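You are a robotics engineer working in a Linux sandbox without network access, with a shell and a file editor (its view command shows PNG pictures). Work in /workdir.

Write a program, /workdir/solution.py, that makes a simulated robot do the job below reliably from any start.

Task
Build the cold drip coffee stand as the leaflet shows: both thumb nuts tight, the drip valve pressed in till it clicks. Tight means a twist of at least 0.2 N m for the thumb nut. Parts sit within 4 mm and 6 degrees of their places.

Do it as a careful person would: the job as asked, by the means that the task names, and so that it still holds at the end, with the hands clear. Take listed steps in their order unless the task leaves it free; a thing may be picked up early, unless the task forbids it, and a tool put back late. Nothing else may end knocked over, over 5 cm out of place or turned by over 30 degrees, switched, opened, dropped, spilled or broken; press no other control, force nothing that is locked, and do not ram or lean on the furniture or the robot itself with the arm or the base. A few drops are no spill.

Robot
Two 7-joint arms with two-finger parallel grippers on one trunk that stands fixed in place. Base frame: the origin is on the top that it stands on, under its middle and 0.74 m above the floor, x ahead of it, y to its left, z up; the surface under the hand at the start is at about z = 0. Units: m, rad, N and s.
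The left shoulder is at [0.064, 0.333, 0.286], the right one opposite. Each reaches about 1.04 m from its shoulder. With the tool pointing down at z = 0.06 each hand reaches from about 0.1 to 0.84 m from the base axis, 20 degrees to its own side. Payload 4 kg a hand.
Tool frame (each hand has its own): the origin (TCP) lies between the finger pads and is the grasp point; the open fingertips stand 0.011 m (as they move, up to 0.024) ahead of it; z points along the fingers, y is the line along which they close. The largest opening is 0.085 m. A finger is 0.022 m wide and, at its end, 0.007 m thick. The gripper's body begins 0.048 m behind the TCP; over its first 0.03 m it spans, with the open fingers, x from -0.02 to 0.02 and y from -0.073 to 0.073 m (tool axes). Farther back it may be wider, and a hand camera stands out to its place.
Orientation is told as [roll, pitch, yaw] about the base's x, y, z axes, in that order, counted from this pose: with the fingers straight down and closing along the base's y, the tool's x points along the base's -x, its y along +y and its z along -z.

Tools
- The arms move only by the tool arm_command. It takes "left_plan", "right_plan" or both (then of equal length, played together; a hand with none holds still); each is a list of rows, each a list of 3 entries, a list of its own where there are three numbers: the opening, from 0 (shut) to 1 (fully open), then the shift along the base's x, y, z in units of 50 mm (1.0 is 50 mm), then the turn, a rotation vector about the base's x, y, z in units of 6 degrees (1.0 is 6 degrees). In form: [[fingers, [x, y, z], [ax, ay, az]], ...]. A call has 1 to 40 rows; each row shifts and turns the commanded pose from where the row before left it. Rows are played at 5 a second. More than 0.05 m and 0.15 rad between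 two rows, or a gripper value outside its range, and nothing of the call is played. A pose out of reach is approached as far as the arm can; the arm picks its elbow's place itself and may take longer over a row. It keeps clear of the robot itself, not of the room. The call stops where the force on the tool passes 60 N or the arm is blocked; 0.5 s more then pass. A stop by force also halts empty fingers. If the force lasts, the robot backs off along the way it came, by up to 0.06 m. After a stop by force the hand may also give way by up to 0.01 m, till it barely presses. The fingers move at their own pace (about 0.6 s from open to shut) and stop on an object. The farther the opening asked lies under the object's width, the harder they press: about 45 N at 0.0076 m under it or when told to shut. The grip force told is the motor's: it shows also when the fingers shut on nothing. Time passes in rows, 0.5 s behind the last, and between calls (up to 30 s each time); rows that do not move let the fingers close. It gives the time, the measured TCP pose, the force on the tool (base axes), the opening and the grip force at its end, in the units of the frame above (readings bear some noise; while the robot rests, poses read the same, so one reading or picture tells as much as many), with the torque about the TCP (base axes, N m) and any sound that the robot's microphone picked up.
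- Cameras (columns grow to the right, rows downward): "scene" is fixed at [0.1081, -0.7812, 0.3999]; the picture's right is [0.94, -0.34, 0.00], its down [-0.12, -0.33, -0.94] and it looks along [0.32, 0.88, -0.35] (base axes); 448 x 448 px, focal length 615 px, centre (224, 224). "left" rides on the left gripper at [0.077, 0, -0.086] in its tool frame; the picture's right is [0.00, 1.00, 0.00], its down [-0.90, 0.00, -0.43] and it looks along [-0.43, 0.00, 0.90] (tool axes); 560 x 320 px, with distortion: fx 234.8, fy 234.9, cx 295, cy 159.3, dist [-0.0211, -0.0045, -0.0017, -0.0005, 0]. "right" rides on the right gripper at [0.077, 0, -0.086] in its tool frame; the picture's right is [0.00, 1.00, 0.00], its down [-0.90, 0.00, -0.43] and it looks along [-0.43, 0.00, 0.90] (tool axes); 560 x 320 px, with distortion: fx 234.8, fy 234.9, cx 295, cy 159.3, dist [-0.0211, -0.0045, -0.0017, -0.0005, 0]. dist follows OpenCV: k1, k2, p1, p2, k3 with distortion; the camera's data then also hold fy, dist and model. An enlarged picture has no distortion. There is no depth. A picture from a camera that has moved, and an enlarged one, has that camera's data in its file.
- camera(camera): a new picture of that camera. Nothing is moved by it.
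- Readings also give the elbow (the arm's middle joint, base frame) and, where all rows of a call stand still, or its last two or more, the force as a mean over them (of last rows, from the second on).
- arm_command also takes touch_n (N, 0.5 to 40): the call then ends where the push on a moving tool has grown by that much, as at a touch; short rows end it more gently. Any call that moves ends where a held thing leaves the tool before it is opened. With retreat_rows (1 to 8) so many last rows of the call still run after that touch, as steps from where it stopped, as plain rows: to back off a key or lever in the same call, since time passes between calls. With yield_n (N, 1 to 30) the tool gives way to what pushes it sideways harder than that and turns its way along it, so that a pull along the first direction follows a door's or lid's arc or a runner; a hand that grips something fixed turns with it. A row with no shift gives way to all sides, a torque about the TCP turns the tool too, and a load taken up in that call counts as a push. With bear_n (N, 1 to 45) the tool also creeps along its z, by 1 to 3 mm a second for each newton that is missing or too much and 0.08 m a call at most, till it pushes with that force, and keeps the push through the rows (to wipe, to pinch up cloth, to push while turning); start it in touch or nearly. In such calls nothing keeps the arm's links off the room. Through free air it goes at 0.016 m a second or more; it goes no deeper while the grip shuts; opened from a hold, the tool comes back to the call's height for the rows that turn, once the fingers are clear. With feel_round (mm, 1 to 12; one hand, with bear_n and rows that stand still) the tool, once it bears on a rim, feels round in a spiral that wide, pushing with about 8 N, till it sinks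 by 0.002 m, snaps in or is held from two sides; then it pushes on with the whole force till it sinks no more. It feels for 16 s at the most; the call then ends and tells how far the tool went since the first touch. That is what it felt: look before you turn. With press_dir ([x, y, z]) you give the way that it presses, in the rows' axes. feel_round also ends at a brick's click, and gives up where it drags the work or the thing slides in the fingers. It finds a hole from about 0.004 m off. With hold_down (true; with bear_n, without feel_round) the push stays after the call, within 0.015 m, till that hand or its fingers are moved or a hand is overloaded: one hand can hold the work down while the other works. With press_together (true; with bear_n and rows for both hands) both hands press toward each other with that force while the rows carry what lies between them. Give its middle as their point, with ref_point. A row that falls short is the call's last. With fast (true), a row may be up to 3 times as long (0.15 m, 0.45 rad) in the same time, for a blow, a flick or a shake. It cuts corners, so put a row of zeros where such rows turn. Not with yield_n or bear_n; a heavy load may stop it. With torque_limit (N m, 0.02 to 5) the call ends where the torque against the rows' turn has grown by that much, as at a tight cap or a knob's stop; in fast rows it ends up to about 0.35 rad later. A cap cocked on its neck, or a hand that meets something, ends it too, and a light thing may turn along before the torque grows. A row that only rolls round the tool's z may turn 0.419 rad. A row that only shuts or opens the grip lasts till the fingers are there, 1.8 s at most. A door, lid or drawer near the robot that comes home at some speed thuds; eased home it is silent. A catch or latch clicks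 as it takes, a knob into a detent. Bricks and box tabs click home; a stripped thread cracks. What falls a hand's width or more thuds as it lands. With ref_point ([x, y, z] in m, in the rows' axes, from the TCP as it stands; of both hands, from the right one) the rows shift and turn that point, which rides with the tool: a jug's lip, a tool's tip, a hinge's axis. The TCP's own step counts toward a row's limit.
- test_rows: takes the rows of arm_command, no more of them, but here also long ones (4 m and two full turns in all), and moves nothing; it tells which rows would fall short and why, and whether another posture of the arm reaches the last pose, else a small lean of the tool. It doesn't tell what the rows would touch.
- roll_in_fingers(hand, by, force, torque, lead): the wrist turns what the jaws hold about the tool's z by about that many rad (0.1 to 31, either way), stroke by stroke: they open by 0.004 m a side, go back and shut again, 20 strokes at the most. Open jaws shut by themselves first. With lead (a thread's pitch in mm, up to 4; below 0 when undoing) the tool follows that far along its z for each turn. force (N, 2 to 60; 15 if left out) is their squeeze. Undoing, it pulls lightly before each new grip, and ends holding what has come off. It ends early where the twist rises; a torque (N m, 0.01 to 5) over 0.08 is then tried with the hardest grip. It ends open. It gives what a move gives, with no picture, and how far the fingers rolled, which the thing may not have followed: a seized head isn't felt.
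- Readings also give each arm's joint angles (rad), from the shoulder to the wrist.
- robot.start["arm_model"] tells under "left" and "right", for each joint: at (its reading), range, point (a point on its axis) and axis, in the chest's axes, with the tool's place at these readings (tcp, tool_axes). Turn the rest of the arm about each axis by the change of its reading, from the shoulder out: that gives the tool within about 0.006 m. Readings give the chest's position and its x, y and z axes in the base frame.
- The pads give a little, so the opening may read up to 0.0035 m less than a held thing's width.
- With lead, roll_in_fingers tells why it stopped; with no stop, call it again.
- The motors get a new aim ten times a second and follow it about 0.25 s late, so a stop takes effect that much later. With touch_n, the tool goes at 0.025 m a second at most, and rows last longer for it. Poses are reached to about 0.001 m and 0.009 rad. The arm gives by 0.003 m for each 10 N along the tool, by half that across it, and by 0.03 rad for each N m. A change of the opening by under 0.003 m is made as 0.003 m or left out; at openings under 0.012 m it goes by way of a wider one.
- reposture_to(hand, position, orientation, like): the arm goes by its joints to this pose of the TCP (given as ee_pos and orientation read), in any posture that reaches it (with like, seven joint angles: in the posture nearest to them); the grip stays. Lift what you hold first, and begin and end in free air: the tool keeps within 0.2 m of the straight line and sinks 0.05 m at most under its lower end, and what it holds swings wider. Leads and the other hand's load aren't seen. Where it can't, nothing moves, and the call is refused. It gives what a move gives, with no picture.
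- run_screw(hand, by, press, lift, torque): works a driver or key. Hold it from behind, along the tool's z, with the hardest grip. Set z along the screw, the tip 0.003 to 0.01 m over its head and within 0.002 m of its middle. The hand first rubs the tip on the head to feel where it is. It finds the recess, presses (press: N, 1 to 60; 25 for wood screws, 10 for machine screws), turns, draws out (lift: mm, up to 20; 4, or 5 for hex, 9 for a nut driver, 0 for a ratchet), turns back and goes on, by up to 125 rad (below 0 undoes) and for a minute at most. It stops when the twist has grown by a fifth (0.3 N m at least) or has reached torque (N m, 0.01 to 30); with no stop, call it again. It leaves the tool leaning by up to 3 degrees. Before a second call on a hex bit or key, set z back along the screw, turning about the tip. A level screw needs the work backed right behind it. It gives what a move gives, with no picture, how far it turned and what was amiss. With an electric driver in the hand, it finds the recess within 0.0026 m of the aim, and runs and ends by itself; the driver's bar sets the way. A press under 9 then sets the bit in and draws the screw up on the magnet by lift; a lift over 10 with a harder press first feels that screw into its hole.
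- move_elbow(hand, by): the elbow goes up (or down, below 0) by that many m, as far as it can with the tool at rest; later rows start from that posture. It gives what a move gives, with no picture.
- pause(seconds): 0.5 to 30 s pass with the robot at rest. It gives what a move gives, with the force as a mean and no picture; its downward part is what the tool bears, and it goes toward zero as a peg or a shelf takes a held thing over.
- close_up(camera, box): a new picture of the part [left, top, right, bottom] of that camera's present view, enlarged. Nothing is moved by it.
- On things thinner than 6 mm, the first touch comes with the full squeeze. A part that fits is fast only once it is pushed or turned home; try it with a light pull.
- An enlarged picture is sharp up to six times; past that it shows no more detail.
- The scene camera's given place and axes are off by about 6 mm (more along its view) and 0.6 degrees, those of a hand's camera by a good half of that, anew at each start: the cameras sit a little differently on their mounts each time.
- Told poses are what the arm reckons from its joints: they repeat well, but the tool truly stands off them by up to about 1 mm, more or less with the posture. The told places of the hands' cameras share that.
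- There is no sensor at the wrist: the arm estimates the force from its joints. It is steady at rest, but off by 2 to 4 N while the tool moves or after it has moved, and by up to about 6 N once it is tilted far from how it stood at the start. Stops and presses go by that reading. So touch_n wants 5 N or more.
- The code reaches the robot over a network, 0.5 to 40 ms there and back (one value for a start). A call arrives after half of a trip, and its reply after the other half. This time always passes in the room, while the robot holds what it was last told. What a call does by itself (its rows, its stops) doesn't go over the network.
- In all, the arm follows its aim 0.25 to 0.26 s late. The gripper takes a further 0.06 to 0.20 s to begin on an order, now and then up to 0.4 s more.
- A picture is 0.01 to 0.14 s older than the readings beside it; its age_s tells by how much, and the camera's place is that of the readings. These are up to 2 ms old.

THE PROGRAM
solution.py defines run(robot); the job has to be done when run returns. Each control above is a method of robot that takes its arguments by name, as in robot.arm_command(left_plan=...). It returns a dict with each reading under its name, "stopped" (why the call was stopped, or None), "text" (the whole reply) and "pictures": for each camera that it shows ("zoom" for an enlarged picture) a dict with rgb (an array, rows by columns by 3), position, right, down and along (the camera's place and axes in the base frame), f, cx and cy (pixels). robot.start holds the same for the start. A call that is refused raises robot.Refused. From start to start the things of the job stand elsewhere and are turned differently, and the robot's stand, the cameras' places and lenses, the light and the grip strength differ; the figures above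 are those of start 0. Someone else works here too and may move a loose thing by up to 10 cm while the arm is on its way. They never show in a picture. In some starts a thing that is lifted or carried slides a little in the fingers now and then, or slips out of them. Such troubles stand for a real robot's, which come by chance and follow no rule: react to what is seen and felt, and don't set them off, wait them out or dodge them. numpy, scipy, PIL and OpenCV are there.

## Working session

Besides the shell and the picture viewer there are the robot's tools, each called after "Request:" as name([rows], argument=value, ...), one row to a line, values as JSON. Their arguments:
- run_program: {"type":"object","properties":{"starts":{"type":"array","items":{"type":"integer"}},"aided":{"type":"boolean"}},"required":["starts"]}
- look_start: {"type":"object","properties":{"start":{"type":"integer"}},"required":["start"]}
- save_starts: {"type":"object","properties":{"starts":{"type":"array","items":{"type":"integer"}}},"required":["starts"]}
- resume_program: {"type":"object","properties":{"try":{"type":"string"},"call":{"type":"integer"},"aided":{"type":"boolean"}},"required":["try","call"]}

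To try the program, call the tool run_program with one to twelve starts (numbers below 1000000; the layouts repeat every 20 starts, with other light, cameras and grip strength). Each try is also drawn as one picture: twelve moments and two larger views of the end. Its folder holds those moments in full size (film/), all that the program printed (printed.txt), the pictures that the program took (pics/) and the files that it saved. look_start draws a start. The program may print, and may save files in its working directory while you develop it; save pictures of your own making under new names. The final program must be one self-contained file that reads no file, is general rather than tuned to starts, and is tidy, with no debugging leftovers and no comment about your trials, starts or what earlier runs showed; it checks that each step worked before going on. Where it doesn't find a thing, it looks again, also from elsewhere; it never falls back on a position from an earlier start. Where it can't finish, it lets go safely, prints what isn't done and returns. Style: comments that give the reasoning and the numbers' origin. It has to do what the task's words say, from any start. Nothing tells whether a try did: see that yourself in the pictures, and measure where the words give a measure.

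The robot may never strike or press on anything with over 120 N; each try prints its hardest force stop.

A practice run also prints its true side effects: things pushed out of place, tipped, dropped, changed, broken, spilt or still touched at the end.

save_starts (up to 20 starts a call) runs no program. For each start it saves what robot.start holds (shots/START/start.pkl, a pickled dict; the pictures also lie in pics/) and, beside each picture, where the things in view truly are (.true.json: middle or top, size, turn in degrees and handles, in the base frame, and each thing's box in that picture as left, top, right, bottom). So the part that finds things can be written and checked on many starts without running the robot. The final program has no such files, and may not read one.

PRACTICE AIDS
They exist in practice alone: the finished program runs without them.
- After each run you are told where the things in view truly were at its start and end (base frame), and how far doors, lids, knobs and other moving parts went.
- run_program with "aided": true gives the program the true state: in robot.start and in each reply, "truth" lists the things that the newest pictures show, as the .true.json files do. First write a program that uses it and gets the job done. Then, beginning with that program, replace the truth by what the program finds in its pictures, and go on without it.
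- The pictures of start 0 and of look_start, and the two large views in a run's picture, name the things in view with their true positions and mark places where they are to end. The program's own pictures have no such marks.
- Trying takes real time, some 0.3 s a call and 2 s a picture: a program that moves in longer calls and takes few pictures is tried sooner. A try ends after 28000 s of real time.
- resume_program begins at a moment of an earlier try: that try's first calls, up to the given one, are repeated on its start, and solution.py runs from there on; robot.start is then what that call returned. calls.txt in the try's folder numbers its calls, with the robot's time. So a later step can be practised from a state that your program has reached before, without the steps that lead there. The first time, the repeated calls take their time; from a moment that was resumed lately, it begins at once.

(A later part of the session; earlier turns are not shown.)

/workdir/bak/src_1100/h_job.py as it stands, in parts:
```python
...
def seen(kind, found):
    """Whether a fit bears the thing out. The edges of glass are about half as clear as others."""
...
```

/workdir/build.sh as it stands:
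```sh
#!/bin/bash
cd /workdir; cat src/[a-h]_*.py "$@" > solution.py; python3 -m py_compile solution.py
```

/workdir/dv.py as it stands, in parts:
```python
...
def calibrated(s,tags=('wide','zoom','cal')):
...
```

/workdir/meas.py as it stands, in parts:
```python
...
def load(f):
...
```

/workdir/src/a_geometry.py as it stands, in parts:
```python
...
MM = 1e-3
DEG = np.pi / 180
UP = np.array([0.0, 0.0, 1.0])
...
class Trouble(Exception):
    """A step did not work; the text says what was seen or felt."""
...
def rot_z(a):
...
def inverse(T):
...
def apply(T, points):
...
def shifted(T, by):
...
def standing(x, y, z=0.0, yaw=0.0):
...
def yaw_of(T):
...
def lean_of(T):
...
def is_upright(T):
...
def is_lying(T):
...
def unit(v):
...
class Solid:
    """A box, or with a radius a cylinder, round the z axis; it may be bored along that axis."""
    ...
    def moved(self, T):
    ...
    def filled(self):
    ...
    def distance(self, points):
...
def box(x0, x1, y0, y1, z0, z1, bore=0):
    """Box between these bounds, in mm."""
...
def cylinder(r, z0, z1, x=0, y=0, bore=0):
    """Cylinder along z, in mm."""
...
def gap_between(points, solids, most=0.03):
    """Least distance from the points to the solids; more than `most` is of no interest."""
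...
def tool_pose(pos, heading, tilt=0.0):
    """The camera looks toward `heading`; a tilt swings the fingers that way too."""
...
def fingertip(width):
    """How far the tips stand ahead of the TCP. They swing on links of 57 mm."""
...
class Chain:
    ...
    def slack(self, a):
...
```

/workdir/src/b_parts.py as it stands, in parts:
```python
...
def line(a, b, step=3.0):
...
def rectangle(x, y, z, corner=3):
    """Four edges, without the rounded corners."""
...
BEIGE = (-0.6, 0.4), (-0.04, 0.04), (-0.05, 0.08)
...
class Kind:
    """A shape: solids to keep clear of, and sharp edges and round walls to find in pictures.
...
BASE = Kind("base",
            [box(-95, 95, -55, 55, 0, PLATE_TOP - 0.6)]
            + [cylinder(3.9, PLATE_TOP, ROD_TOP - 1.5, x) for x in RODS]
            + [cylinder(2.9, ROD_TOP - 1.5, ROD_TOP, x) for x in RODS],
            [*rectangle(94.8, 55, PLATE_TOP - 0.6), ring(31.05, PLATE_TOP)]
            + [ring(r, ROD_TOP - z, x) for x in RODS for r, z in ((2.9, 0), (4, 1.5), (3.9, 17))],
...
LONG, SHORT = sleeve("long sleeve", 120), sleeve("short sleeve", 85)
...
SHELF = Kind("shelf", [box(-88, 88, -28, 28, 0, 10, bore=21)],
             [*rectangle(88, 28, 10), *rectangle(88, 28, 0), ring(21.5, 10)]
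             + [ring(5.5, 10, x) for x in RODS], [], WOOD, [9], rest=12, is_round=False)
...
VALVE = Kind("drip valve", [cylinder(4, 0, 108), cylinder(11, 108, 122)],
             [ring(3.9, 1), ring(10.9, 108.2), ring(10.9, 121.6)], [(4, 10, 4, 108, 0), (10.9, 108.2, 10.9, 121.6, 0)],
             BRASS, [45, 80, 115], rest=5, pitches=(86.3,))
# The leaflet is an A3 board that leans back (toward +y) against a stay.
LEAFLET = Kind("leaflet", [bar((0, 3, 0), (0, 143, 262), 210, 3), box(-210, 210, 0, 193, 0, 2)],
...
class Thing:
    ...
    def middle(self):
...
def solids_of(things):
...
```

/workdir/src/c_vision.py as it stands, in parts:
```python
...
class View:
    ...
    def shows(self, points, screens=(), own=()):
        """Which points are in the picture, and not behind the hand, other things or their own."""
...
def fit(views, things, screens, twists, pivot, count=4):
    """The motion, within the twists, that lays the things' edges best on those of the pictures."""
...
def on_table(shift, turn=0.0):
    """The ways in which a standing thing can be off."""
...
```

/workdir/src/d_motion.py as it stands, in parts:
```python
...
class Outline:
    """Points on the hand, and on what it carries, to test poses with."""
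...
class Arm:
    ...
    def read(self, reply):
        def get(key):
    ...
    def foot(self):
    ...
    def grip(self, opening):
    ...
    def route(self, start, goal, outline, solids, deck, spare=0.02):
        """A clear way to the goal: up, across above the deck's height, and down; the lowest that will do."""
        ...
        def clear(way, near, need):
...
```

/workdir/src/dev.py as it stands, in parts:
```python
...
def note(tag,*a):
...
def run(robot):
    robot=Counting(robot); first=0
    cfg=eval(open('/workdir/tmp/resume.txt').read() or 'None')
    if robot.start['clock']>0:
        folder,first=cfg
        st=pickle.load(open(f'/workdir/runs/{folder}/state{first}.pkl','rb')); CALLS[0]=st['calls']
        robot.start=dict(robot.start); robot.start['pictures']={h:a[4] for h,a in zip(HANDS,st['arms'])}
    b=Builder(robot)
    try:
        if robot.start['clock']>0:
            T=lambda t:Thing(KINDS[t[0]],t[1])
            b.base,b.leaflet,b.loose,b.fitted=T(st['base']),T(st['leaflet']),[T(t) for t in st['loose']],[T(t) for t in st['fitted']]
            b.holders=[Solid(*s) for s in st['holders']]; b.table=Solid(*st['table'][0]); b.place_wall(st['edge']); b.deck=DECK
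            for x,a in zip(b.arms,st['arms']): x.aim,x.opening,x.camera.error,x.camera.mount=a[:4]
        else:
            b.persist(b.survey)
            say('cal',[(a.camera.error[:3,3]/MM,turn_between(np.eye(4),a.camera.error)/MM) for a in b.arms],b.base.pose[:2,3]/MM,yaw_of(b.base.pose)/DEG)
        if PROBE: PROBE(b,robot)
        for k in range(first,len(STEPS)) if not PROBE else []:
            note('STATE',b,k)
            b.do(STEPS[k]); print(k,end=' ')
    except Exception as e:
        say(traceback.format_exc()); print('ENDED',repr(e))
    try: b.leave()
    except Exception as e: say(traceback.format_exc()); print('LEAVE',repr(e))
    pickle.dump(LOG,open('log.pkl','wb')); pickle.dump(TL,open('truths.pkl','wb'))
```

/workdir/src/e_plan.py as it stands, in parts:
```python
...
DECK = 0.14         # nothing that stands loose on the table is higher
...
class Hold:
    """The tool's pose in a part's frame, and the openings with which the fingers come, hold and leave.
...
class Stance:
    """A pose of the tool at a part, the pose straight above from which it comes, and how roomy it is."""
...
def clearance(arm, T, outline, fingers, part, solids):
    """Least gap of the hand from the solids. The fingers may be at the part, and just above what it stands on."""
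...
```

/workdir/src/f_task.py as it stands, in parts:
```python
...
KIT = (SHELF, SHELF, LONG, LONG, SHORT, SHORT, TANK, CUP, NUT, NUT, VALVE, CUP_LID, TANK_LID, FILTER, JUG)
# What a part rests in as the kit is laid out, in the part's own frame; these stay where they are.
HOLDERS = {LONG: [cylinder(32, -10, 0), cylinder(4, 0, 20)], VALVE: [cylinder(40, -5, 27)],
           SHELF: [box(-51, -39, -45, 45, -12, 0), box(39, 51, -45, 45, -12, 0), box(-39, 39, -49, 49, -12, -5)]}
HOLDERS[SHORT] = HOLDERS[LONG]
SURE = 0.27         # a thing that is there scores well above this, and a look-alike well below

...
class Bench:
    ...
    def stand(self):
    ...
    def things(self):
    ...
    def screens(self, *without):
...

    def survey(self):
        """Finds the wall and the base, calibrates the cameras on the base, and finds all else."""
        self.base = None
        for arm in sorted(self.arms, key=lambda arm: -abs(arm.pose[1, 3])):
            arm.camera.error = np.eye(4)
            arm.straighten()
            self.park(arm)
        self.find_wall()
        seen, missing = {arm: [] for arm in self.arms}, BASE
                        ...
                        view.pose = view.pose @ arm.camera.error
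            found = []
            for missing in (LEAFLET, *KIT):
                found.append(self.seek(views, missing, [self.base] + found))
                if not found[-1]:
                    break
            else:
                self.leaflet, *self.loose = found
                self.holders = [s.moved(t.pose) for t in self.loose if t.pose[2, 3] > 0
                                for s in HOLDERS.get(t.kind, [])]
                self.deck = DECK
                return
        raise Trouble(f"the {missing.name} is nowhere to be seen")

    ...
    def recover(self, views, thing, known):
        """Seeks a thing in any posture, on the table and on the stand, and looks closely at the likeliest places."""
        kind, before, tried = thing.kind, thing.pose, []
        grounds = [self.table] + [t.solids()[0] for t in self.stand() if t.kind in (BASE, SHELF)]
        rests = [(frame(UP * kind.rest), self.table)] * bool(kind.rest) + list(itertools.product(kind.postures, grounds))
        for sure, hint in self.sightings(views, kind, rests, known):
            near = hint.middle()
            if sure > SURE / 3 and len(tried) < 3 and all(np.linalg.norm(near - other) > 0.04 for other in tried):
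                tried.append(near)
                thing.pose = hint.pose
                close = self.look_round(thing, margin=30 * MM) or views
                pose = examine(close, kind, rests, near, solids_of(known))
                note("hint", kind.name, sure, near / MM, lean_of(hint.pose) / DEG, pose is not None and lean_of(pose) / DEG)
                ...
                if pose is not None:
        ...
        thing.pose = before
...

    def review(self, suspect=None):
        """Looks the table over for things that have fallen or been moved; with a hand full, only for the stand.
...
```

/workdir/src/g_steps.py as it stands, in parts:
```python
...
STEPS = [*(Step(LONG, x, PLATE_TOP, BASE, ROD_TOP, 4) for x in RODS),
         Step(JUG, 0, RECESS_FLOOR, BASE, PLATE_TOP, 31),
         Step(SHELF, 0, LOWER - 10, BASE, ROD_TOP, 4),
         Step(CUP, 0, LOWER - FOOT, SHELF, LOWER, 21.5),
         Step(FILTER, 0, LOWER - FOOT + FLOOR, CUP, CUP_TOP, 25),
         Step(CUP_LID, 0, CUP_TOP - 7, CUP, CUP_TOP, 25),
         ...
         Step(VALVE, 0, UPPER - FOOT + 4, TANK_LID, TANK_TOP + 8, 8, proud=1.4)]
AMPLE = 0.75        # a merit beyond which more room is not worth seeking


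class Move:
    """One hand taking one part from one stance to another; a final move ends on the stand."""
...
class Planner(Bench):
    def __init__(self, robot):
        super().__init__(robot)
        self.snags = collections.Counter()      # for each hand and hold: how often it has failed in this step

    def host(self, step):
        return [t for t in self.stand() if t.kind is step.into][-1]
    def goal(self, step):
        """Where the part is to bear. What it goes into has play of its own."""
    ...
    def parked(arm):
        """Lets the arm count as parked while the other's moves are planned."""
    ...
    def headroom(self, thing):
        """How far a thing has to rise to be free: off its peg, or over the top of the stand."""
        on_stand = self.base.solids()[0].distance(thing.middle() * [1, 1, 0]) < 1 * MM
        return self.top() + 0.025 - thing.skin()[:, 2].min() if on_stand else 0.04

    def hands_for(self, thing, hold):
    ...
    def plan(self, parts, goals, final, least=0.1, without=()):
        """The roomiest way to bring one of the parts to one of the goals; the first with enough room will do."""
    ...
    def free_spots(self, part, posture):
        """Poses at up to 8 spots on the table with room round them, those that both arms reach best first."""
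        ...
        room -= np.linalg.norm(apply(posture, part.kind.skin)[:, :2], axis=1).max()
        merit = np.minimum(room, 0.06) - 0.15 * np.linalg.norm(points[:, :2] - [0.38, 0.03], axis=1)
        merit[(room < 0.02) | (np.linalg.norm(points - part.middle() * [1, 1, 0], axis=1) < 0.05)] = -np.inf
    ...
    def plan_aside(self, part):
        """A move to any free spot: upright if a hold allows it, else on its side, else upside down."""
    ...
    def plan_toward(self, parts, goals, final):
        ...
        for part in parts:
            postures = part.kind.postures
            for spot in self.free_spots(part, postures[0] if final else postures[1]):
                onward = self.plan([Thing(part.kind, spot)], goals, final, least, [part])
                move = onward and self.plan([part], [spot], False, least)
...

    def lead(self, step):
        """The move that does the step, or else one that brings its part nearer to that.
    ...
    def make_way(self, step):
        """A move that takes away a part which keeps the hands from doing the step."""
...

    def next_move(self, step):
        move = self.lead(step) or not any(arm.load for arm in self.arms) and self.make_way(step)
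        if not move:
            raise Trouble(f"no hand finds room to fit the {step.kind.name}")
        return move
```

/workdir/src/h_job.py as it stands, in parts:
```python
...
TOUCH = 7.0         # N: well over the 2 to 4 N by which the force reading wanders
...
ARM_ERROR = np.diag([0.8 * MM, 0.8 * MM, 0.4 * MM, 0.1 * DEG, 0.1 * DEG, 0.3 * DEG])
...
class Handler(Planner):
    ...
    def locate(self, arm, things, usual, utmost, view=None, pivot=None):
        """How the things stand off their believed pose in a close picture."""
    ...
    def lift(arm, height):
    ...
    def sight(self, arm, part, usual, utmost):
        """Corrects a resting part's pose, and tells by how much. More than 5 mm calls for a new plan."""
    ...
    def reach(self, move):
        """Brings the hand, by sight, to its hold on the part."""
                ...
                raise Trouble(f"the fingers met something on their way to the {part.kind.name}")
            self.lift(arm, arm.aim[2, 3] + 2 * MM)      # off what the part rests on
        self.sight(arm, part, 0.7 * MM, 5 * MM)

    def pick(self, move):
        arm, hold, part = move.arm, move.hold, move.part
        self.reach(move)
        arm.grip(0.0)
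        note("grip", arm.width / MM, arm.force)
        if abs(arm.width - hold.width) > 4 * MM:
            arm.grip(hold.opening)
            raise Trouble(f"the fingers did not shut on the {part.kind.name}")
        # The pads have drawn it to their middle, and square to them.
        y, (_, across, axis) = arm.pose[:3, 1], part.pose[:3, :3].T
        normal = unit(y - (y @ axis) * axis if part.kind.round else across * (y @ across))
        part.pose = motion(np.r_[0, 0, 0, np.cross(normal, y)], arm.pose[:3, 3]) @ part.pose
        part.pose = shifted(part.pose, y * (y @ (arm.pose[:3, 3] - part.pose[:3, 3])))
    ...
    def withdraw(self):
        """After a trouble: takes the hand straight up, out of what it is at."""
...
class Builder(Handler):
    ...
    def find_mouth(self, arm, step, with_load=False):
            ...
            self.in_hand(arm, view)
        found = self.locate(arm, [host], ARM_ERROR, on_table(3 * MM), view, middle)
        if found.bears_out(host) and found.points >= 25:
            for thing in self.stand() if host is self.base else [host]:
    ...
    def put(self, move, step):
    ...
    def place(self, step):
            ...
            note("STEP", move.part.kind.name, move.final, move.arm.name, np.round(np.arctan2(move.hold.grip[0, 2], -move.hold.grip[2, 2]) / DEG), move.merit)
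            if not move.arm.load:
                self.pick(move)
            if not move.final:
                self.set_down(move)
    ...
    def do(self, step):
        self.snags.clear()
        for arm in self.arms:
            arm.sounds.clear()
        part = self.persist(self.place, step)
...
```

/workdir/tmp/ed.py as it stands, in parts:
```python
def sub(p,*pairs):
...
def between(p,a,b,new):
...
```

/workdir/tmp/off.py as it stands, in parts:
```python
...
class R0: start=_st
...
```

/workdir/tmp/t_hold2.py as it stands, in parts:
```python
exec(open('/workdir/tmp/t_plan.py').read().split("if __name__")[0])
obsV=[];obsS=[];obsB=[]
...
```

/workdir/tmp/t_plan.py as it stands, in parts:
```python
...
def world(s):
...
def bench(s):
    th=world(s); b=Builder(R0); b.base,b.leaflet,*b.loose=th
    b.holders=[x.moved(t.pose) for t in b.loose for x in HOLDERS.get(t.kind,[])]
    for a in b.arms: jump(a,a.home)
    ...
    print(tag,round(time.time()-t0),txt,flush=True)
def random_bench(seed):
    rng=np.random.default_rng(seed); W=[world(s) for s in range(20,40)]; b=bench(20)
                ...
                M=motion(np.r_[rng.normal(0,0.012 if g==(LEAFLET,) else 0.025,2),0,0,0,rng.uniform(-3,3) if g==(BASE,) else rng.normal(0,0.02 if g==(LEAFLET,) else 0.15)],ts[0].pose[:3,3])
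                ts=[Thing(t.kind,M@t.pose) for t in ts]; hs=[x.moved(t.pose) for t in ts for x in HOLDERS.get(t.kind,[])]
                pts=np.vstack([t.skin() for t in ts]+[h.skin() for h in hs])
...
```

```bash
cd /workdir; cp -r src bak/src_1545; cat > tmp/e1.py <<'E'
exec(open('/workdir/tmp/ed.py').read())
sub('b_parts', '''# The leaflet is an A3''', '''# What sleeves, shelves and valve rest on as the kit is laid out; these stay where they are.
PEG_BOARD = [box(-100, 100, -26, 26, 0, 10)] + [cylinder(4.2, 10, 30, x) for x in (-75, -25, 25, 75)]
RACK = [box(-74, 74, 39, 51, 0, 12), box(-74, 74, -51, -39, 0, 12), box(-6, 6, -39, 39, 0, 5)]
BLOCK = Kind("valve's block", [box(-30, 30, -30, 30, 0, 30)], [*rectangle(29.5, 29.5, 30), *rectangle(30, 30, 0)],
             [], BEIGE, [], is_round=False)
# The leaflet is an A3''')
between('f_task', '# What a part rests in as', 'SURE = 0.27', '')
sub('f_task', '''                self.holders = [s.moved(t.pose) for t in self.loose if t.pose[2, 3] > 0
                                for s in HOLDERS.get(t.kind, [])]
''', '''                self.find_holders(views)
''', '''    def survey(self):''', '''    def find_holders(self, views):
        """The rows of sleeves and of shelves tell how their holders stand. The block's turn has to be seen."""
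        def under(*kinds):
            places = np.array([t.pose[:2, 3] for t in self.loose if t.kind in kinds])
            x, y = np.linalg.svd(places - places.mean(0))[2][0]
            return standing(*places.mean(0), 0, np.arctan2(y, x))

        blocks = [Thing(BLOCK, under(VALVE) @ standing(0, 0, 0, yaw * DEG)) for yaw in range(0, 90, 10)]
        found, block = max(((fit(views, [t], self.screens(), on_table(2 * MM, 5 * DEG), t.middle(), 1), t)
                            for t in blocks), key=lambda pair: pair[0].support)
        self.holders = ([s.moved(under(LONG, SHORT)) for s in PEG_BOARD] + [s.moved(under(SHELF)) for s in RACK]
                        + [s.moved(found.moved) for s in block.solids()])
        note("block", found.support, yaw_of(found.moved @ block.pose) / DEG)

    def survey(self):''',
'''        """Seeks a thing in any posture, on the table and on the stand, and looks closely at the likeliest places."""''',
'''        """Seeks a thing in any posture and on any flat top, and looks closely at the likeliest places."""''',
'''        grounds = [self.table] + [t.solids()[0] for t in self.stand() if t.kind in (BASE, SHELF)]
''', '''        grounds = [self.table] + [s for s in solids_of(self.stand()) + self.holders if s.half[:2].min() > 0.02]
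''')
sub('g_steps', '''        """How far a thing has to rise to be free: off its peg, or over the top of the stand."""
        on_stand = self.base.solids()[0].distance(thing.middle() * [1, 1, 0]) < 1 * MM
        return self.top() + 0.025 - thing.skin()[:, 2].min() if on_stand else 0.04
''', '''        """How far a thing has to rise to be free: over the top of the stand, or off its holder.

        The valve goes higher, or the hole in its block shows just where its tip is sought.
        """
        if self.base.solids()[0].distance(thing.middle() * [1, 1, 0]) < 1 * MM:
            return self.top() + 0.025 - thing.skin()[:, 2].min()
        return 0.09 if thing.kind is VALVE else 0.04
''', '''    def lead(self, step):''', '''    def shoves(self, part):
        """For each direction the shift that gains a part most room, if it gains any; the best first."""
        skin, fixed = part.skin(), self.solids(part) + self.room + [arm.foot() for arm in self.arms]
        skin = skin[skin[:, 2] > skin[:, 2].min() + 2 * MM]     # what it rests on is not in its way
        found = []
        for angle in np.arange(0, 360, 15) * DEG + np.arctan2(*part.pose[1::-1, 2 if is_lying(part.pose) else 0]):
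            shifts = np.outer(np.arange(0, 0.17, 0.005), rot_z(angle)[:, 0])
            room = np.array([gap_between(skin + shift, fixed, 0.035) for shift in shifts])
            worth = (room - 0.05 * np.linalg.norm(shifts, axis=1)
                     - 0.15 * np.linalg.norm((part.middle() + shifts)[:, :2] - MIDDLE, axis=1))
            # It may scrape along what it touches, which the pictures have up to 3 mm inside it.
            worth[np.minimum.accumulate(room) < -3 * MM] = -1
            if worth.max() > worth[0] + 5 * MM:
                found.append((worth.max(), shifts[worth.argmax()]))
        return [shift for _, shift in sorted(found, key=lambda option: -option[0])]

    def plan_push(self, part):
        """A move in which shut fingers push a part out from where no hold has room."""
        solids, skin, best, least = self.solids(part), part.skin(), None, 0.15
        floor, top = skin[:, 2].min(), skin[:, 2].max()
        # The tips pass just over what it rests on, or over something low that it lies against.
        levels = sorted({floor} | {s.high[2] for s in solids if floor < s.high[2] < top - 6.5 * MM
                                   and gap_between(skin, [s]) < 0.02})
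        untried = (shove for shove in self.shoves(part) if all(unit(shove) @ old < 0.9 for old in self.pushes))
        for shove in untried if floor < 0.035 else ():
            for T in itertools.chain(*(fingers_behind(part, unit(shove), z + 2.5 * MM) for z in levels)):
                for arm in self.arms:
                    with self.parked(arm.other):
                        stances = push_stances(arm, T, shove, part, solids, least)
                    if stances:
                        best = Move(arm, Hold(inverse(part.pose) @ T, 0, 0, 0, False), part,
                                    shifted(part.pose, shove), *stances, False)
                        least = best.merit
            if least > 0.3:
                break
        return best

    def lead(self, step):''', '''        move = self.lead(step) or not any(arm.load for arm in self.arms) and self.make_way(step)
        if not move:
''', '''        move = self.lead(step)
        if not move and not any(arm.load for arm in self.arms):
            pushes = (self.plan_push(t) for t in self.loose if t.kind is step.kind and not self.plan_aside(t))
            move = self.make_way(step) or next(filter(None, pushes), None)
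        if not move:
''', '''[0.38, 0.03], axis=1)''', '''MIDDLE, axis=1)''', '''AMPLE = 0.75        # a merit beyond which more room is not worth seeking
''', '''AMPLE = 0.75            # a merit beyond which more room is not worth seeking
MIDDLE = (0.38, 0.03)   # where both arms reach best
''', '''how often it has failed in this step
''', '''how often it has failed in this step
        self.pushes = []                        # the directions in which its part has been pushed
''')
open('/workdir/src/e_plan.py','a').write('''

def fingers_behind(part, direction, height):
    """Poses of the shut hand, with the tips at this height, that just clear the part before it is pushed."""
    outline = Outline(0)
    for tilt, heading, aside in itertools.product((0, 20, 40), range(0, 360, 30), (0, 5, -5)):
        T = tool_pose(part.middle() + aside * MM * np.cross(UP, direction),
                      np.arctan2(direction[1], direction[0]) + heading * DEG, tilt * DEG)
        T = shifted(T, -fingertip(0) * T[:3, 2] - (part.kind.reach + 0.03) * direction)
        T = shifted(T, UP * (height - apply(T, outline.fingers)[:, 2].min()))
        for _ in range(8):
            gap = gap_between(apply(T, outline.fingers), part.solids())
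            T = shifted(T, (gap - 4 * MM) * direction)
        if gap < 5 * MM:
            yield T


def push_stances(arm, T, shove, part, solids, better_than):
    """The stances at both ends of a push that begins at this pose, or None if it has not more merit."""
    outline = Outline(0)
    rise = UP * (DECK + 5 * MM - apply(T, outline.points)[:, 2].min())
    way = [(k * shove, 0) for k in np.linspace(0, 1, int(np.linalg.norm(shove) / 0.01) + 2)]
    way += [(end * shove, k * rise) for end in (0, 1) for k in (0.3, 0.6, 1)]
    merit = 1.0
    for along, up in way:
        pose, pushed = shifted(T, along + up), Thing(part.kind, shifted(part.pose, along))
        merit = min(merit, arm.slack(pose) / 0.2)
        if merit > better_than:
            merit = min(merit, clearance(arm, pose, outline, outline.fingers, pushed, solids) / (12 * MM))
        if merit <= better_than:
            return None
    if arm.route(arm.home, shifted(T, rise), outline, solids, DECK):
        return [Stance(shifted(T, along), shifted(T, along + rise), merit) for along in (0, shove)]
    return None
''')
sub('h_job', '''            self.lift(arm, arm.aim[2, 3] + 2 * MM)      # off what the part rests on
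        self.sight(arm, part, 0.7 * MM, 5 * MM)
''', '''            self.lift(arm, arm.aim[2, 3] + 2 * MM)      # off what the part rests on
        if move.hold.width:
            self.sight(arm, part, 0.7 * MM, 5 * MM)

    def push(self, move):
        """Pushes slowly, so that a round part does not roll away, and looks where it has ended."""
        arm, shove = move.arm, (move.put.pose - move.pick.pose)[:3, 3]
        self.pushes.append(unit(shove))
        self.reach(move)
        arm.line(shifted(arm.aim, shove), speed=0.015, touch_n=TOUCH, still=1)
        arm.line(shifted(arm.aim, -4 * MM * unit(shove)))
        move.part.pose = move.goal
        self.withdraw()
        self.review(move.part)
''', '''        found = self.locate(arm, [host], ARM_ERROR, on_table(3 * MM), view, middle)
''', '''        # With the mouth hidden, too little shows to tell a large shift from a likeness of other edges.
        shown = view.shows(rims + UP * 2 * MM, self.screens(host)).mean() > 0.25
        found = self.locate(arm, [host], ARM_ERROR, on_table((3 if shown else 0.5) * MM), view, middle)
''', '''            if not move.arm.load:
                self.pick(move)
''', '''            if not move.hold.width:
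                self.push(move)
                continue
            if not move.arm.load:
                self.pick(move)
''', '''        self.snags.clear()
''', '''        self.snags.clear()
        self.pushes.clear()
''')
E
cat tmp/ed.py; python3 tmp/e1.py; ./build.sh src/dev.py
```

```text
def sub(p,*pairs):
    p='/workdir/src/'+p+'.py'; s=open(p).read()
    for a,b in zip(pairs[::2],pairs[1::2]):
        assert s.count(a)==1,(p,s.count(a),a)
        s=s.replace(a,b)
    open(p,'w').write(s)
def between(p,a,b,new):
    p='/workdir/src/'+p+'.py'; s=open(p).read(); i=s.index(a); j=s.index(b,i) if b else len(s)
    open(p,'w').write(s[:i]+new+s[j:])
```

```bash
cd /workdir; cat > tmp/t_blk.py <<'E'
exec(open('/workdir/tmp/t_plan.py').read().split("if __name__")[0])
def note(tag,*a): print(tag,np.round(a,2),end=' ')
for s in range(20,40):
    vs,th=calibrated(s,('wide',)); b=Builder(R0); b.base,b.leaflet,*b.loose=world(s); t0=time.time(); b.find_holders(vs)
    V=[x for x in th if x.kind is VALVE]
    print(s,len(vs),V and round((yaw_of(b.holders[-1].pose)-yaw_of(V[0].pose))/DEG%90,1),round(time.time()-t0,1))
    pickle.dump([(x.pose,x.half,x.radius,x.bore) for x in b.holders],open(f'/workdir/tmp/holders_{s}.pkl','wb'))
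E
python3 tmp/t_blk.py
python3 - <<'E'
p='/workdir/tmp/t_plan.py'; s=open(p).read()
s=s.replace("b.holders=[x.moved(t.pose) for t in b.loose for x in HOLDERS.get(t.kind,[])]","b.holders=[Solid(*x) for x in pickle.load(open(f'/workdir/tmp/holders_{s}.pkl','rb'))]")
s=s.replace("hs=[x.moved(t.pose) for t in ts for x in HOLDERS.get(t.kind,[])]","hs=holders_of(ts)")
s=s.replace("def random_bench(seed):","""def holders_of(ts):
    P=np.array([t.pose[:2,3] for t in ts]); x,y=np.linalg.svd(P-P.mean(0))[2][0]; T=standing(*P.mean(0),0,np.arctan2(y,x))
    return [s.moved(T) for s in {LONG:PEG_BOARD,SHELF:RACK,VALVE:BLOCK.solids}.get(ts[0].kind,[])]
def random_bench(seed):""")
open(p,'w').write(s)
E
```

```text
block [0.58 0.88] 20 5 0.9 0.5
block [ 0.59 75.59] 21 5 0.6 0.5
block [0.5  5.83] 22 5 88.8 0.4
block [ 0.58 92.91] 23 5 87.9 0.5
block [ 0.62 -2.95] 24 4 1.1 0.4
block [ 0.58 79.77] 25 4 0.8 0.4
block [ 0.61 60.01] 26 4 89.0 0.4
block [ 0.6  70.56] 27 4 88.6 0.4
block [ 0.63 76.39] 28 4 89.4 0.4
block [ 0.58 18.4 ] 29 4 0.4 0.4
block [ 0.62 10.78] 30 4 0.8 0.4
block [ 0.64 79.15] 31 4 0.2 0.4
block [ 0.66 32.57] 32 4 88.6 0.4
block [0.55 8.18] 33 4 2.2 0.4
block [ 0.6  12.32] 34 4 1.3 0.4
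block [ 0.67 20.38] 35 4 1.4 0.4
block [ 0.64 55.94] 36 4 2.9 0.4
block [0.61 4.93] 37 4 0.9 0.4
block [ 0.63 92.5 ] 38 4 89.5 0.4
block [0.64 2.45] 39 4 2.5 0.4
```

```bash
cd /workdir; cat > tmp/t_wedge.py <<'E'
exec(open('/workdir/tmp/t_plan.py').read().split("if __name__")[0])
def wedge(seed):
    rng=np.random.default_rng(seed); b=bench(20+seed%20)
    k=rng.choice([0,1,2,3,4,5,6,7,8,9,10,12,13,14,0,7,14]); step=STEPS[k]
    for st in STEPS[:k]:
        t=[t for t in b.loose if t.kind is st.kind][0]; t.pose=b.goal(st); b.loose.remove(t); b.fitted.append(t)
    K=step.kind; part=[t for t in b.loose if t.kind is K][0]
    for t in [t for t in b.loose if t.kind is K][1:]: b.loose.remove(t)
    P=K.postures[0] if K in (VALVE,SHELF) else K.postures[1] if K in (LONG,SHORT) or rng.random()<0.7 else K.postures[rng.integers(len(K.postures))]
    fixed=b.solids(part)+b.room+[a.foot() for a in b.arms]
    def gap(T): return min(gap_between(apply(T,K.skin),[s.filled() for s in fixed]),gap_between(np.vstack([s.skin(3*MM) for s in fixed if s.size<0.14 and np.linalg.norm(s.pose[:2,3]-T[:2,3])<0.25]+[[9,9,9]]),[s.moved(T) for s in K.solids]))
    while True:
        x,y,a=rng.uniform(0.15,0.55),rng.uniform(-0.35,0.4),rng.uniform(0,6.3); T=lambda x,y,a:standing(x,y,0,a)@P
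        if gap(T(x,y,a))<0.012: continue
        d=np.array([-np.sin(a),np.cos(a)])
        for _ in range(40):
            g=gap(T(x,y,a))
            if g<1.5*MM: break
            x,y=np.array([x,y])+d*(g-1*MM)
        if g<1.5*MM and 0.1<x<0.65 and abs(y)<0.6: break
    for _ in range(150*int(rng.random()<0.7)):
        e=d*rng.uniform(0,1.5*MM)+rng.normal(0,0.3*MM,2); da=rng.normal(0,0.03)
        if gap(T(x+e[0],y+e[1],a+da))>0.7*MM: x,y,a=x+e[0],y+e[1],a+da
    part.pose=T(x,y,a); sk=part.skin()
    names=[(gap_between(sk,t.solids(),0.1),t.kind.name) for t in b.things() if t is not part]+[(gap_between(sk,b.holders[i],0.1),n) for i,n in ((slice(0,5),'board'),(slice(5,8),'rack'),(slice(8,9),'block'))]+[(gap_between(sk,b.room+[a.foot() for a in b.arms],0.1),'robot/room')]
    return b,step,part,f'{seed} {K.name} {lean_of(P)/DEG:.0f} at {part.middle()[:2].round(2)} by {min(names)[1]}:'
if __name__=='__main__':
  for seed in range(int(sys.argv[1]),int(sys.argv[2])):
    b,step,part,txt=wedge(seed); t0=time.time()
    for _ in range(7):
        try: m=b.next_move(step)
        except Trouble: txt+=' !!NONE'; break
        if not m.hold.width: sh=(m.put.pose-m.pick.pose)[:3,3]; b.pushes.append(unit(sh)); txt+=f' PUSH{np.linalg.norm(sh)/MM:.0f}({m.merit:.2f})'
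        else: txt+=f' {"" if m.part is part else m.part.kind.name+":"}{m.arm.name[0]}{np.arctan2(m.hold.grip[0,2],-m.hold.grip[2,2])/DEG:.0f}({m.pick.merit:.2f},{m.put.merit:.2f})'
        m.part.pose=m.goal
        if m.final or (is_upright(part.pose) and m.hold.width and m.part is part): break
    else: txt+=' !!LOOP'
    print(txt,f'{time.time()-t0:.0f}s',flush=True)
E
(timeout 560 python3 tmp/t_wedge.py 0 40 > tmp/w1.txt 2>&1 &) ; timeout 560 python3 tmp/t_wedge.py 40 80 > tmp/w2.txt 2>&1; sleep 3; cat tmp/w1.txt tmp/w2.txt
```

```text
0 long sleeve 90 at [ 0.25 -0.29] by tank lid: tank lid:l0(1.00,1.00) r-60(1.00,1.00) 44s
1 short sleeve 90 at [ 0.55 -0.17] by block: PUSH50(0.87) r72(0.66,1.00) 133s
2 long sleeve 90 at [0.3  0.24] by rack: shelf:r0(1.00,1.00) l60(0.94,1.00) 56s
3 drip valve 86 at [0.12 0.33] by robot/room: l-50(0.32,1.00) 1s
4 tank lid 90 at [0.54 0.11] by board: r42(0.37,1.00) 1s
5 water tank 180 at [0.45 0.2 ] by board: l-135(1.00,0.55) r45(1.00,1.00) 35s
6 short sleeve 90 at [0.21 0.24] by shelf: r-90(0.55,1.00) l60(1.00,1.00) 26s
7 drip valve 86 at [0.4  0.25] by base: l50(1.00,1.00) 1s
8 tank lid 0 at [ 0.02 -0.23] by robot/room: l15(1.00,1.00) 2s
9 short sleeve 90 at [0.32 0.11] by base: r60(1.00,1.00) 1s
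10 drip valve 86 at [0.53 0.14] by leaflet: l86(0.13,1.00) r65(1.00,1.00) 18s
11 jug 90 at [ 0.41 -0.19] by water tank: water tank:r0(1.00,1.00) r-62(0.61,0.94) 69s
12 thumb nut 0 at [ 0.12 -0.3 ] by robot/room: l40(0.81,1.00) 6s
40 shelf 0 at [ 0.14 -0.33] by robot/room: r35(0.55,1.00) 8s
41 water tank 180 at [0.24 0.31] by rack: l-135(1.00,1.00) r60(1.00,1.00) 3s
42 long sleeve 90 at [0.41 0.4 ] by board: l60(1.00,1.00) 0s
43 short sleeve 90 at [ 0.43 -0.17] by block: PUSH110(0.61) l72(0.89,1.00) 170s
44 water tank 90 at [0.44 0.2 ] by board: l-60(1.00,1.00) 3s
45 short sleeve 90 at [0.36 0.36] by board: l-90(0.17,1.00) l72(1.00,0.88) 42s
46 short sleeve 90 at [ 0.27 -0.24] by water tank: l90(0.84,1.00) l60(1.00,1.00) 2s
47 long sleeve 90 at [ 0.52 -0.1 ] by water tank: r72(0.89,1.00) 1s
48 jug 90 at [ 0.32 -0.14] by grounds cup: r90(1.00,1.00) l35(1.00,1.00) 6s
49 long sleeve 90 at [ 0.26 -0.22] by tank lid: l90(0.79,0.69) r-60(1.00,1.00) 5s
50 drip valve 86 at [0.51 0.24] by board: l86(1.00,1.00) r65(1.00,1.00) 3s
51 cup lid 90 at [ 0.32 -0.16] by water tank: water tank:r0(1.00,1.00) r90(1.00,1.00) l42(0.90,1.00) 22s
52 drip valve 86 at [ 0.21 -0.01] by base: PUSH70(0.88) r50(1.00,1.00) 37s
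53 tank lid 0 at [0.44 0.26] by board: l0(1.00,1.00) 1s
54 filter 112 at [0.32 0.16] by rack: PUSH140(1.00) l-70(1.00,1.00) 72s
55 drip valve 86 at [0.45 0.19] by board: l86(1.00,1.00) r-50(1.00,1.00) 2s
56 cup lid 90 at [ 0.59 -0.01] by leaflet: r-90(0.78,1.00) l42(0.94,0.96) 2s
57 long sleeve 90 at [ 0.42 -0.15] by block: r60(0.51,1.00) 1s
58 short sleeve 90 at [ 0.46 -0.16] by block: r72(0.19,0.34) 37s
59 drip valve 86 at [0.2  0.31] by rack: PUSH120(1.00) r86(0.95,1.00) r50(1.00,1.00) 35s
60 jug 90 at [ 0.39 -0.15] by water tank: water tank:r0(1.00,1.00) r35(1.00,1.00) 46s
```

```bash
cd /workdir; cat > tmp/e2.py <<'E'
exec(open('/workdir/tmp/ed.py').read())
sub('g_steps', '''            postures = part.kind.postures
            for spot in self.free_spots(part, postures[0] if final else postures[1]):
''', '''            spots = self.free_spots(part, part.kind.postures[0 if final else 1])
            for spot in spots if self.plan([part], spots, False, least) else ():
''', '''        # The tips pass just over''', '''        on_holder = part.kind.rest and is_upright(part.pose) and floor > 3 * MM
        if on_holder or floor > 0.035:      # from higher up than the base or a holder it would fall
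            return None
        # The tips pass just over''', '''        untried = (shove for shove in self.shoves(part) if all(unit(shove) @ old < 0.9 for old in self.pushes))
        for shove in untried if floor < 0.035 else ():
''', '''        for shove in self.shoves(part):
            if any(unit(shove) @ tried > 0.9 for tried in self.pushes):
                continue
''')
between('g_steps','    def next_move(self, step):',None,'''    def next_move(self, step):
        """What is to be done next for this step. A part is pushed only if no hold has room, or a tight one has failed."""
        move, hands_free = self.lead(step), not any(arm.load for arm in self.arms)
        if hands_free and not move:
            pushes = (self.plan_push(t) for t in self.loose if t.kind is step.kind and not self.plan_aside(t))
            move = self.make_way(step) or next(filter(None, pushes), None)
        elif hands_free and move.pick.merit < 0.3 and self.snags:
            move = self.plan_push(move.part) or move
        if not move:
            raise Trouble(f"no hand finds room to fit the {step.kind.name}")
        return move
''')
sub('dev', '''            for x,a in zip(b.arms,st['arms']): x.aim''', '''            if len(b.holders)!=9:
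                keep=b.loose; b.loose=[T(t) for t in pickle.load(open(f'/workdir/runs/{folder}/state0.pkl','rb'))['loose']]; b.find_holders([]); b.loose=keep
            for x,a in zip(b.arms,st['arms']): x.aim''')
E
python3 tmp/e2.py; echo "('034_start92',8)" > tmp/resume.txt; ./build.sh src/dev.py; (nohup python3 tmp/t_wedge.py 0 140 > tmp/w1.txt 2>&1 &)
```

```text
(no output)
```

Request:
resume_program(try="034_start92", call=422, aided=true)

```text
start 92: the program ran to its end; ended at 2306 s after 487 calls; force stops 0; side effects: none; picture: runs/035_start92/film.png
truly, at the start (base frame, m): stand base middle [0.287, 0.087, 0.132], turned 91.0 degrees; long sleeve middle [0.436, 0.362, 0.07], turned -87.0 degrees; short sleeve middle [0.442, 0.262, 0.053], turned -87.0 degrees; stand shelf middle [0.244, 0.409, 0.017], turned -87.0 degrees; long sleeve middle [0.439, 0.312, 0.07], turned -87.0 degrees; short sleeve middle [0.445, 0.212, 0.053], turned -87.0 degrees; stand shelf middle [0.334, 0.414, 0.017], turned -87.0 degrees; coffee jug middle [0.428, 0.062, 0.046], turned -107.0 degrees; grounds cup middle [0.176, -0.201, 0.034], turned -34.0 degrees; water tank middle [0.113, 0.077, 0.051], turned -76.0 degrees; steel filter middle [0.285, -0.214, 0.023], turned -90.0 degrees; cup lid middle [0.337, -0.099, 0.008], turned -160.0 degrees; tank lid middle [0.258, -0.301, 0.008], turned 175.0 degrees; thumb nut middle [0.214, 0.251, 0.007], turned 162.0 degrees; thumb nut middle [0.211, 0.646, 0.007], turned 178.0 degrees; drip valve middle [0.433, -0.03, 0.066], turned -56.0 degrees
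truly, at the end (base frame, m): stand base middle [0.287, 0.087, 0.132], turned 90.0 degrees; long sleeve middle [0.287, 0.017, 0.082], turned -166.0 degrees; short sleeve middle [0.286, 0.157, 0.194], turned 64.0 degrees; stand shelf middle [0.286, 0.087, 0.242], turned 90.0 degrees; long sleeve middle [0.286, 0.158, 0.082], turned 64.0 degrees; short sleeve middle [0.287, 0.017, 0.194], turned -38.0 degrees; stand shelf middle [0.287, 0.087, 0.147], turned -90.0 degrees; coffee jug middle [0.287, 0.087, 0.062], turned 73.0 degrees; grounds cup middle [0.286, 0.086, 0.17], turned 56.0 degrees; water tank middle [0.287, 0.087, 0.281], turned 12.0 degrees; cup lid middle [0.286, 0.086, 0.204], turned 37.0 degrees; tank lid middle [0.287, 0.087, 0.332], turned 3.0 degrees; thumb nut middle [0.287, 0.017, 0.254], turned 148.0 degrees; thumb nut middle [0.286, 0.157, 0.254], turned -116.0 degrees; drip valve middle [0.287, 0.087, 0.296], turned 96.0 degrees; yellow lid middle [0.25, -0.728, 0.02], turned -90.0 degrees
Looking whether it has fallen into its place, since the short sleeve has slipped in the fingers.
Looking again, since the short sleeve does not show in its place.
  SLID short sleeve 5.33
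8 9 10 11 12 Looking whether it has fallen into its place, since the tank lid has slipped in the fingers.
Looking again, since the tank lid does not show in its place.
13 14
```

```bash
cd /workdir; grep -v -E "posture|elbow|repost|settle|  there" runs/035_start92/notes.txt | cut -c1-170 | sed -n '1,/== state 9/p'; grep -E "hint|STEP|valve" runs/035_start92/notes.txt | tail -16 | cut -c1-150; cat tmp/w1.txt | grep -E "PUSH|!!"; wc -l tmp/w1.txt
```

```text
  block 0.00 0.00
== state 8 at call 422
[422] STEP short sleeve True left 45.00 1.00
  #1 locate short sleeve: sup 0.92 n 103 shift [0.41 0.37 0.  ] turn [0. 0. 0.] 
  lower 83.33 False [ -0.27  -0.16 -83.32] [-1.4 -0.8  0.4]
  #2 locate short sleeve: sup 0.94 n 112 shift [ 0.29 -0.08  0.  ] turn [0. 0. 0.] 
  grip 17.60 [-1.9 -1.1  1.3]
  #3 held short sleeve: sup 0.94 n 74 shift [ 0.39 -0.16 -0.04] turn [-0.   -0.08  0.  ] 
   SOUND heard thud
   TEXT arm_command heard: thud
   TEXT arm_command stopped in row 13 (left hand): the held thing left the tool; the commanded pose is now the measured one
  short [ -23.78 -212.39  165.23] stopped in row 13 (left hand): the held thing left the tool; the commanded pose is now the measured one
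  #4 inspect stand+: sup 0.64 n 1786 shift [-0.12 -0.26 -0.2 ] turn [-0.01 -0.   -0.07] views 2
  #6 inspect short sleeve: sup 0.23 n 135 shift [ 7.12 -2.96 -9.26] turn [0. 0. 0.] views 2
[446] trouble the short sleeve does not show in its place
  follow 0.73 1747 [0.1  0.17]
  hint short sleeve 0.52 [356.04 208.24   9.5 ] 90.00 90.00
  #8 recover short sleeve: sup 0.67 n 232 shift [0.41 0.09 0.  ] turn [ 0.   -0.   -0.05] views 2
[478] STEP short sleeve False left -60.00 0.87
  #10 locate short sleeve: sup 0.77 n 115 shift [-0.97  0.76  0.  ] turn [0.  0.  0.2] 
  lower 142.91 False [   0.07    0.28 -141.74] [-1.4 -1.2  0.6]
  #11 locate short sleeve: sup 0.75 n 115 shift [-0.9  -0.04  0.  ] turn [ 0.    0.   -0.14] 
  grip 17.60 [-1.1 -0.9  0.4]
  #12 held short sleeve: sup 0.81 n 47 shift [ 0.38  0.13 -0.2 ] turn [0.   0.18 0.  ] 
  #13 held short sleeve: sup 0.92 n 47 shift [-0.51  0.12 -1.35] turn [-0.    3.68  0.01] 
  SLID short sleeve 5.33
  lower 82.84 False [  0.09   0.86 -83.49] [-1.7 -0.6  0.7]
  lower 8.14 True [ 0.29  0.96 -3.15] [-2.1 -0.4  1.7]
  lower 5.64 True [0.49 1.26 0.  ] [-1.9 -0.4  1.5]
  #14 held short sleeve: sup 0.87 n 46 shift [-0.02  0.07 -0.14] turn [-0.   -0.13  0.  ] 
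[502] STEP short sleeve True left 45.00 1.00
  #15 locate short sleeve: sup 0.93 n 94 shift [0.02 0.79 0.  ] turn [0. 0. 0.] 
  lower 93.23 False [ -0.21  -0.11 -93.32] [-0.9  0.4  1.5]
  #16 locate short sleeve: sup 0.94 n 113 shift [ 0.42 -0.06  0.  ] turn [0. 0. 0.] 
  grip 18.50 [-0.8  0.3  1.8]
  #17 held short sleeve: sup 0.95 n 76 shift [-0.02 -0.32 -0.06] turn [0.   0.06 0.  ] 
  #18 held short sleeve: sup 0.92 n 76 shift [-0.74 -0.19  1.07] turn [0.   0.14 0.  ] 
  #19 locate base+: sup 0.76 n 392 shift [-0.54  0.49  0.22] turn [-0.09  0.07 -0.2 ] 
  #20 locate base: sup 0.76 n 60 shift [0.22 0.08 0.07] turn [-0.01 -0.    0.  ] 
  #21 held short sleeve: sup 0.94 n 76 shift [ 0.09 -0.18 -0.22] turn [ 0.    0.03 -0.  ] 
  #22 locate base: sup 0.63 n 112 shift [ 0.07 -0.34  0.04] turn [-0.01  0.    0.08] 
  lower 10.35 False [  0.39   0.39 -11.21] [-1.   0.7  0.6]
  lower 100.78 False [   0.49    0.19 -101.06] [2.2 0.7 0.3]
  lower 10.59 True [ 0.79  0.09 -4.97] [0.1 0.3 0.9]
  lower 5.89 True [0.79 0.19 0.  ] [-0.3  0.2  0.7]
  seat -0.12 [0.65 0.43]
  #24 inspect stand+: sup 0.65 n 1782 shift [ 0.24 -0.29 -0.23] turn [-0.07  0.   -0.08] views 2
  #26 inspect short sleeve: sup 0.80 n 173 shift [-0.48 -0.04 -0.27] turn [0. 0. 0.] views 2
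== state 9 at call 541
[541] STEP shelf True left 30.00 0.87
[581] STEP thumb nut True left 0.00 1.00
[648] STEP thumb nut True right 0.00 0.50
[712] STEP water tank True right 0.00 1.00
[755] STEP tank lid True left 15.00 1.00
  there drip valve 0.59 261
  hint tank lid 0.69 [ 323.93 -250.08    7.5 ] 0.00 0.00
[809] STEP tank lid True right 15.00 1.00
[846] STEP drip valve True right 20.00 1.00
  #112 locate drip valve: sup 0.50 n 119 shift [-1.54  0.48  0.  ] turn [0. 0. 0.] 
  #113 locate drip valve: sup 0.52 n 125 shift [-0.22  0.08  0.  ] turn [0. 0. 0.] 
  #114 held drip valve: sup 0.61 n 95 shift [ 0.01 -0.75 -0.03] turn [-0.    0.06 -0.  ] 
  #115 held drip valve: sup 0.58 n 95 shift [-0.01 -0.7   0.03] turn [0.   0.12 0.  ] 
  #118 held drip valve: sup 0.60 n 95 shift [ 0.07 -0.74  0.02] turn [ 0.    0.06 -0.  ] 
  #123 inspect drip valve: sup 0.79 n 116 shift [ 0.73 -0.87 -0.63] turn [0. 0. 0.] views 2
  #125 locate drip valve: sup 0.80 n 57 shift [-0.49  0.13  0.  ] turn [0. 0. 0.] 
1 short sleeve 90 at [ 0.55 -0.17] by block: PUSH50(0.87) r72(0.66,1.00) 5s
13 short sleeve 90 at [ 0.55 -0.17] by leaflet: PUSH125(0.53) r72(0.85,1.00) 7s
19 thumb nut 90 at [0.44 0.22] by base: PUSH110(0.31) r40(0.64,1.00) 3s
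29 short sleeve 90 at [ 0.12 -0.32] by robot/room: PUSH70(0.49) r-45(1.00,1.00) 5s
43 short sleeve 90 at [ 0.43 -0.17] by block: PUSH110(0.61) l72(0.89,1.00) 5s
52 drip valve 86 at [ 0.21 -0.01] by base: PUSH70(0.88) r50(1.00,1.00) 8s
54 filter 112 at [0.32 0.16] by rack: PUSH140(1.00) l-70(1.00,1.00) 3s
59 drip valve 86 at [0.2  0.31] by rack: PUSH120(1.00) r86(0.95,1.00) r50(1.00,1.00) 8s
61 short sleeve 90 at [ 0.58 -0.23] by leaflet: PUSH60(0.36) PUSH80(0.27) r60(1.00,1.00) 11s
63 short sleeve 90 at [ 0.12 -0.33] by robot/room: PUSH165(0.47) l90(1.00,1.00) r60(1.00,1.00) 5s
67 drip valve 86 at [ 0.4 -0.1] by block: !!NONE 6s
72 drip valve 86 at [ 0.67 -0.58] by robot/room: PUSH165(0.27) PUSH165(1.00) r50(1.00,1.00) 5s
73 drip valve 86 at [ 0.28 -0.02] by base: !!NONE 5s
78 tank lid 90 at [0.56 0.11] by leaflet: PUSH115(0.33) r28(0.86,1.00) 5s
85 tank lid 90 at [ 0.37 -0.21] by block: PUSH65(1.00) r90(1.00,1.00) l42(1.00,0.84) 7s
86 drip valve 86 at [0.31 0.3 ] by rack: PUSH165(1.00) r50(1.00,1.00) 6s
88 short sleeve 90 at [0.59 0.11] by leaflet: !!NONE 6s
93 drip valve 86 at [0.47 0.01] by block: PUSH25(0.85) r86(0.83,1.00) r65(0.90,1.00) 9s
96 long sleeve 90 at [ 0.44 -0.02] by base: PUSH130(0.61) r60(1.00,1.00) 6s
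99 drip valve 86 at [0.38 0.07] by base: !!NONE 3s
101 filter 112 at [ 0.34 -0.03] by base: PUSH45(0.38) l-70(0.81,1.00) 5s
110 thumb nut 90 at [0.32 0.03] by base: PUSH125(0.58) r90(1.00,1.00) r-40(0.78,1.00) 8s
115 thumb nut 90 at [0.36 0.12] by base: PUSH65(0.63) l90(1.00,1.00) l40(1.00,1.00) 5s
117 jug 90 at [ 0.39 -0.09] by block: PUSH120(1.00) l-62(1.00,1.00) 6s
122 long sleeve 90 at [0.51 0.04] by leaflet: !!NONE 8s
134 drip valve 86 at [0.52 0.09] by leaflet: !!NONE 6s
136 drip valve 86 at [ 0.13 -0.31] by robot/room: PUSH165(0.45) l86(1.00,1.00) r-50(1.00,1.00) 6s
138 thumb nut 90 at [ 0.11 -0.29] by robot/room: PUSH80(0.73) l-90(0.99,1.00) l40(0.86,1.00) 14s
140 tmp/w1.txt
```

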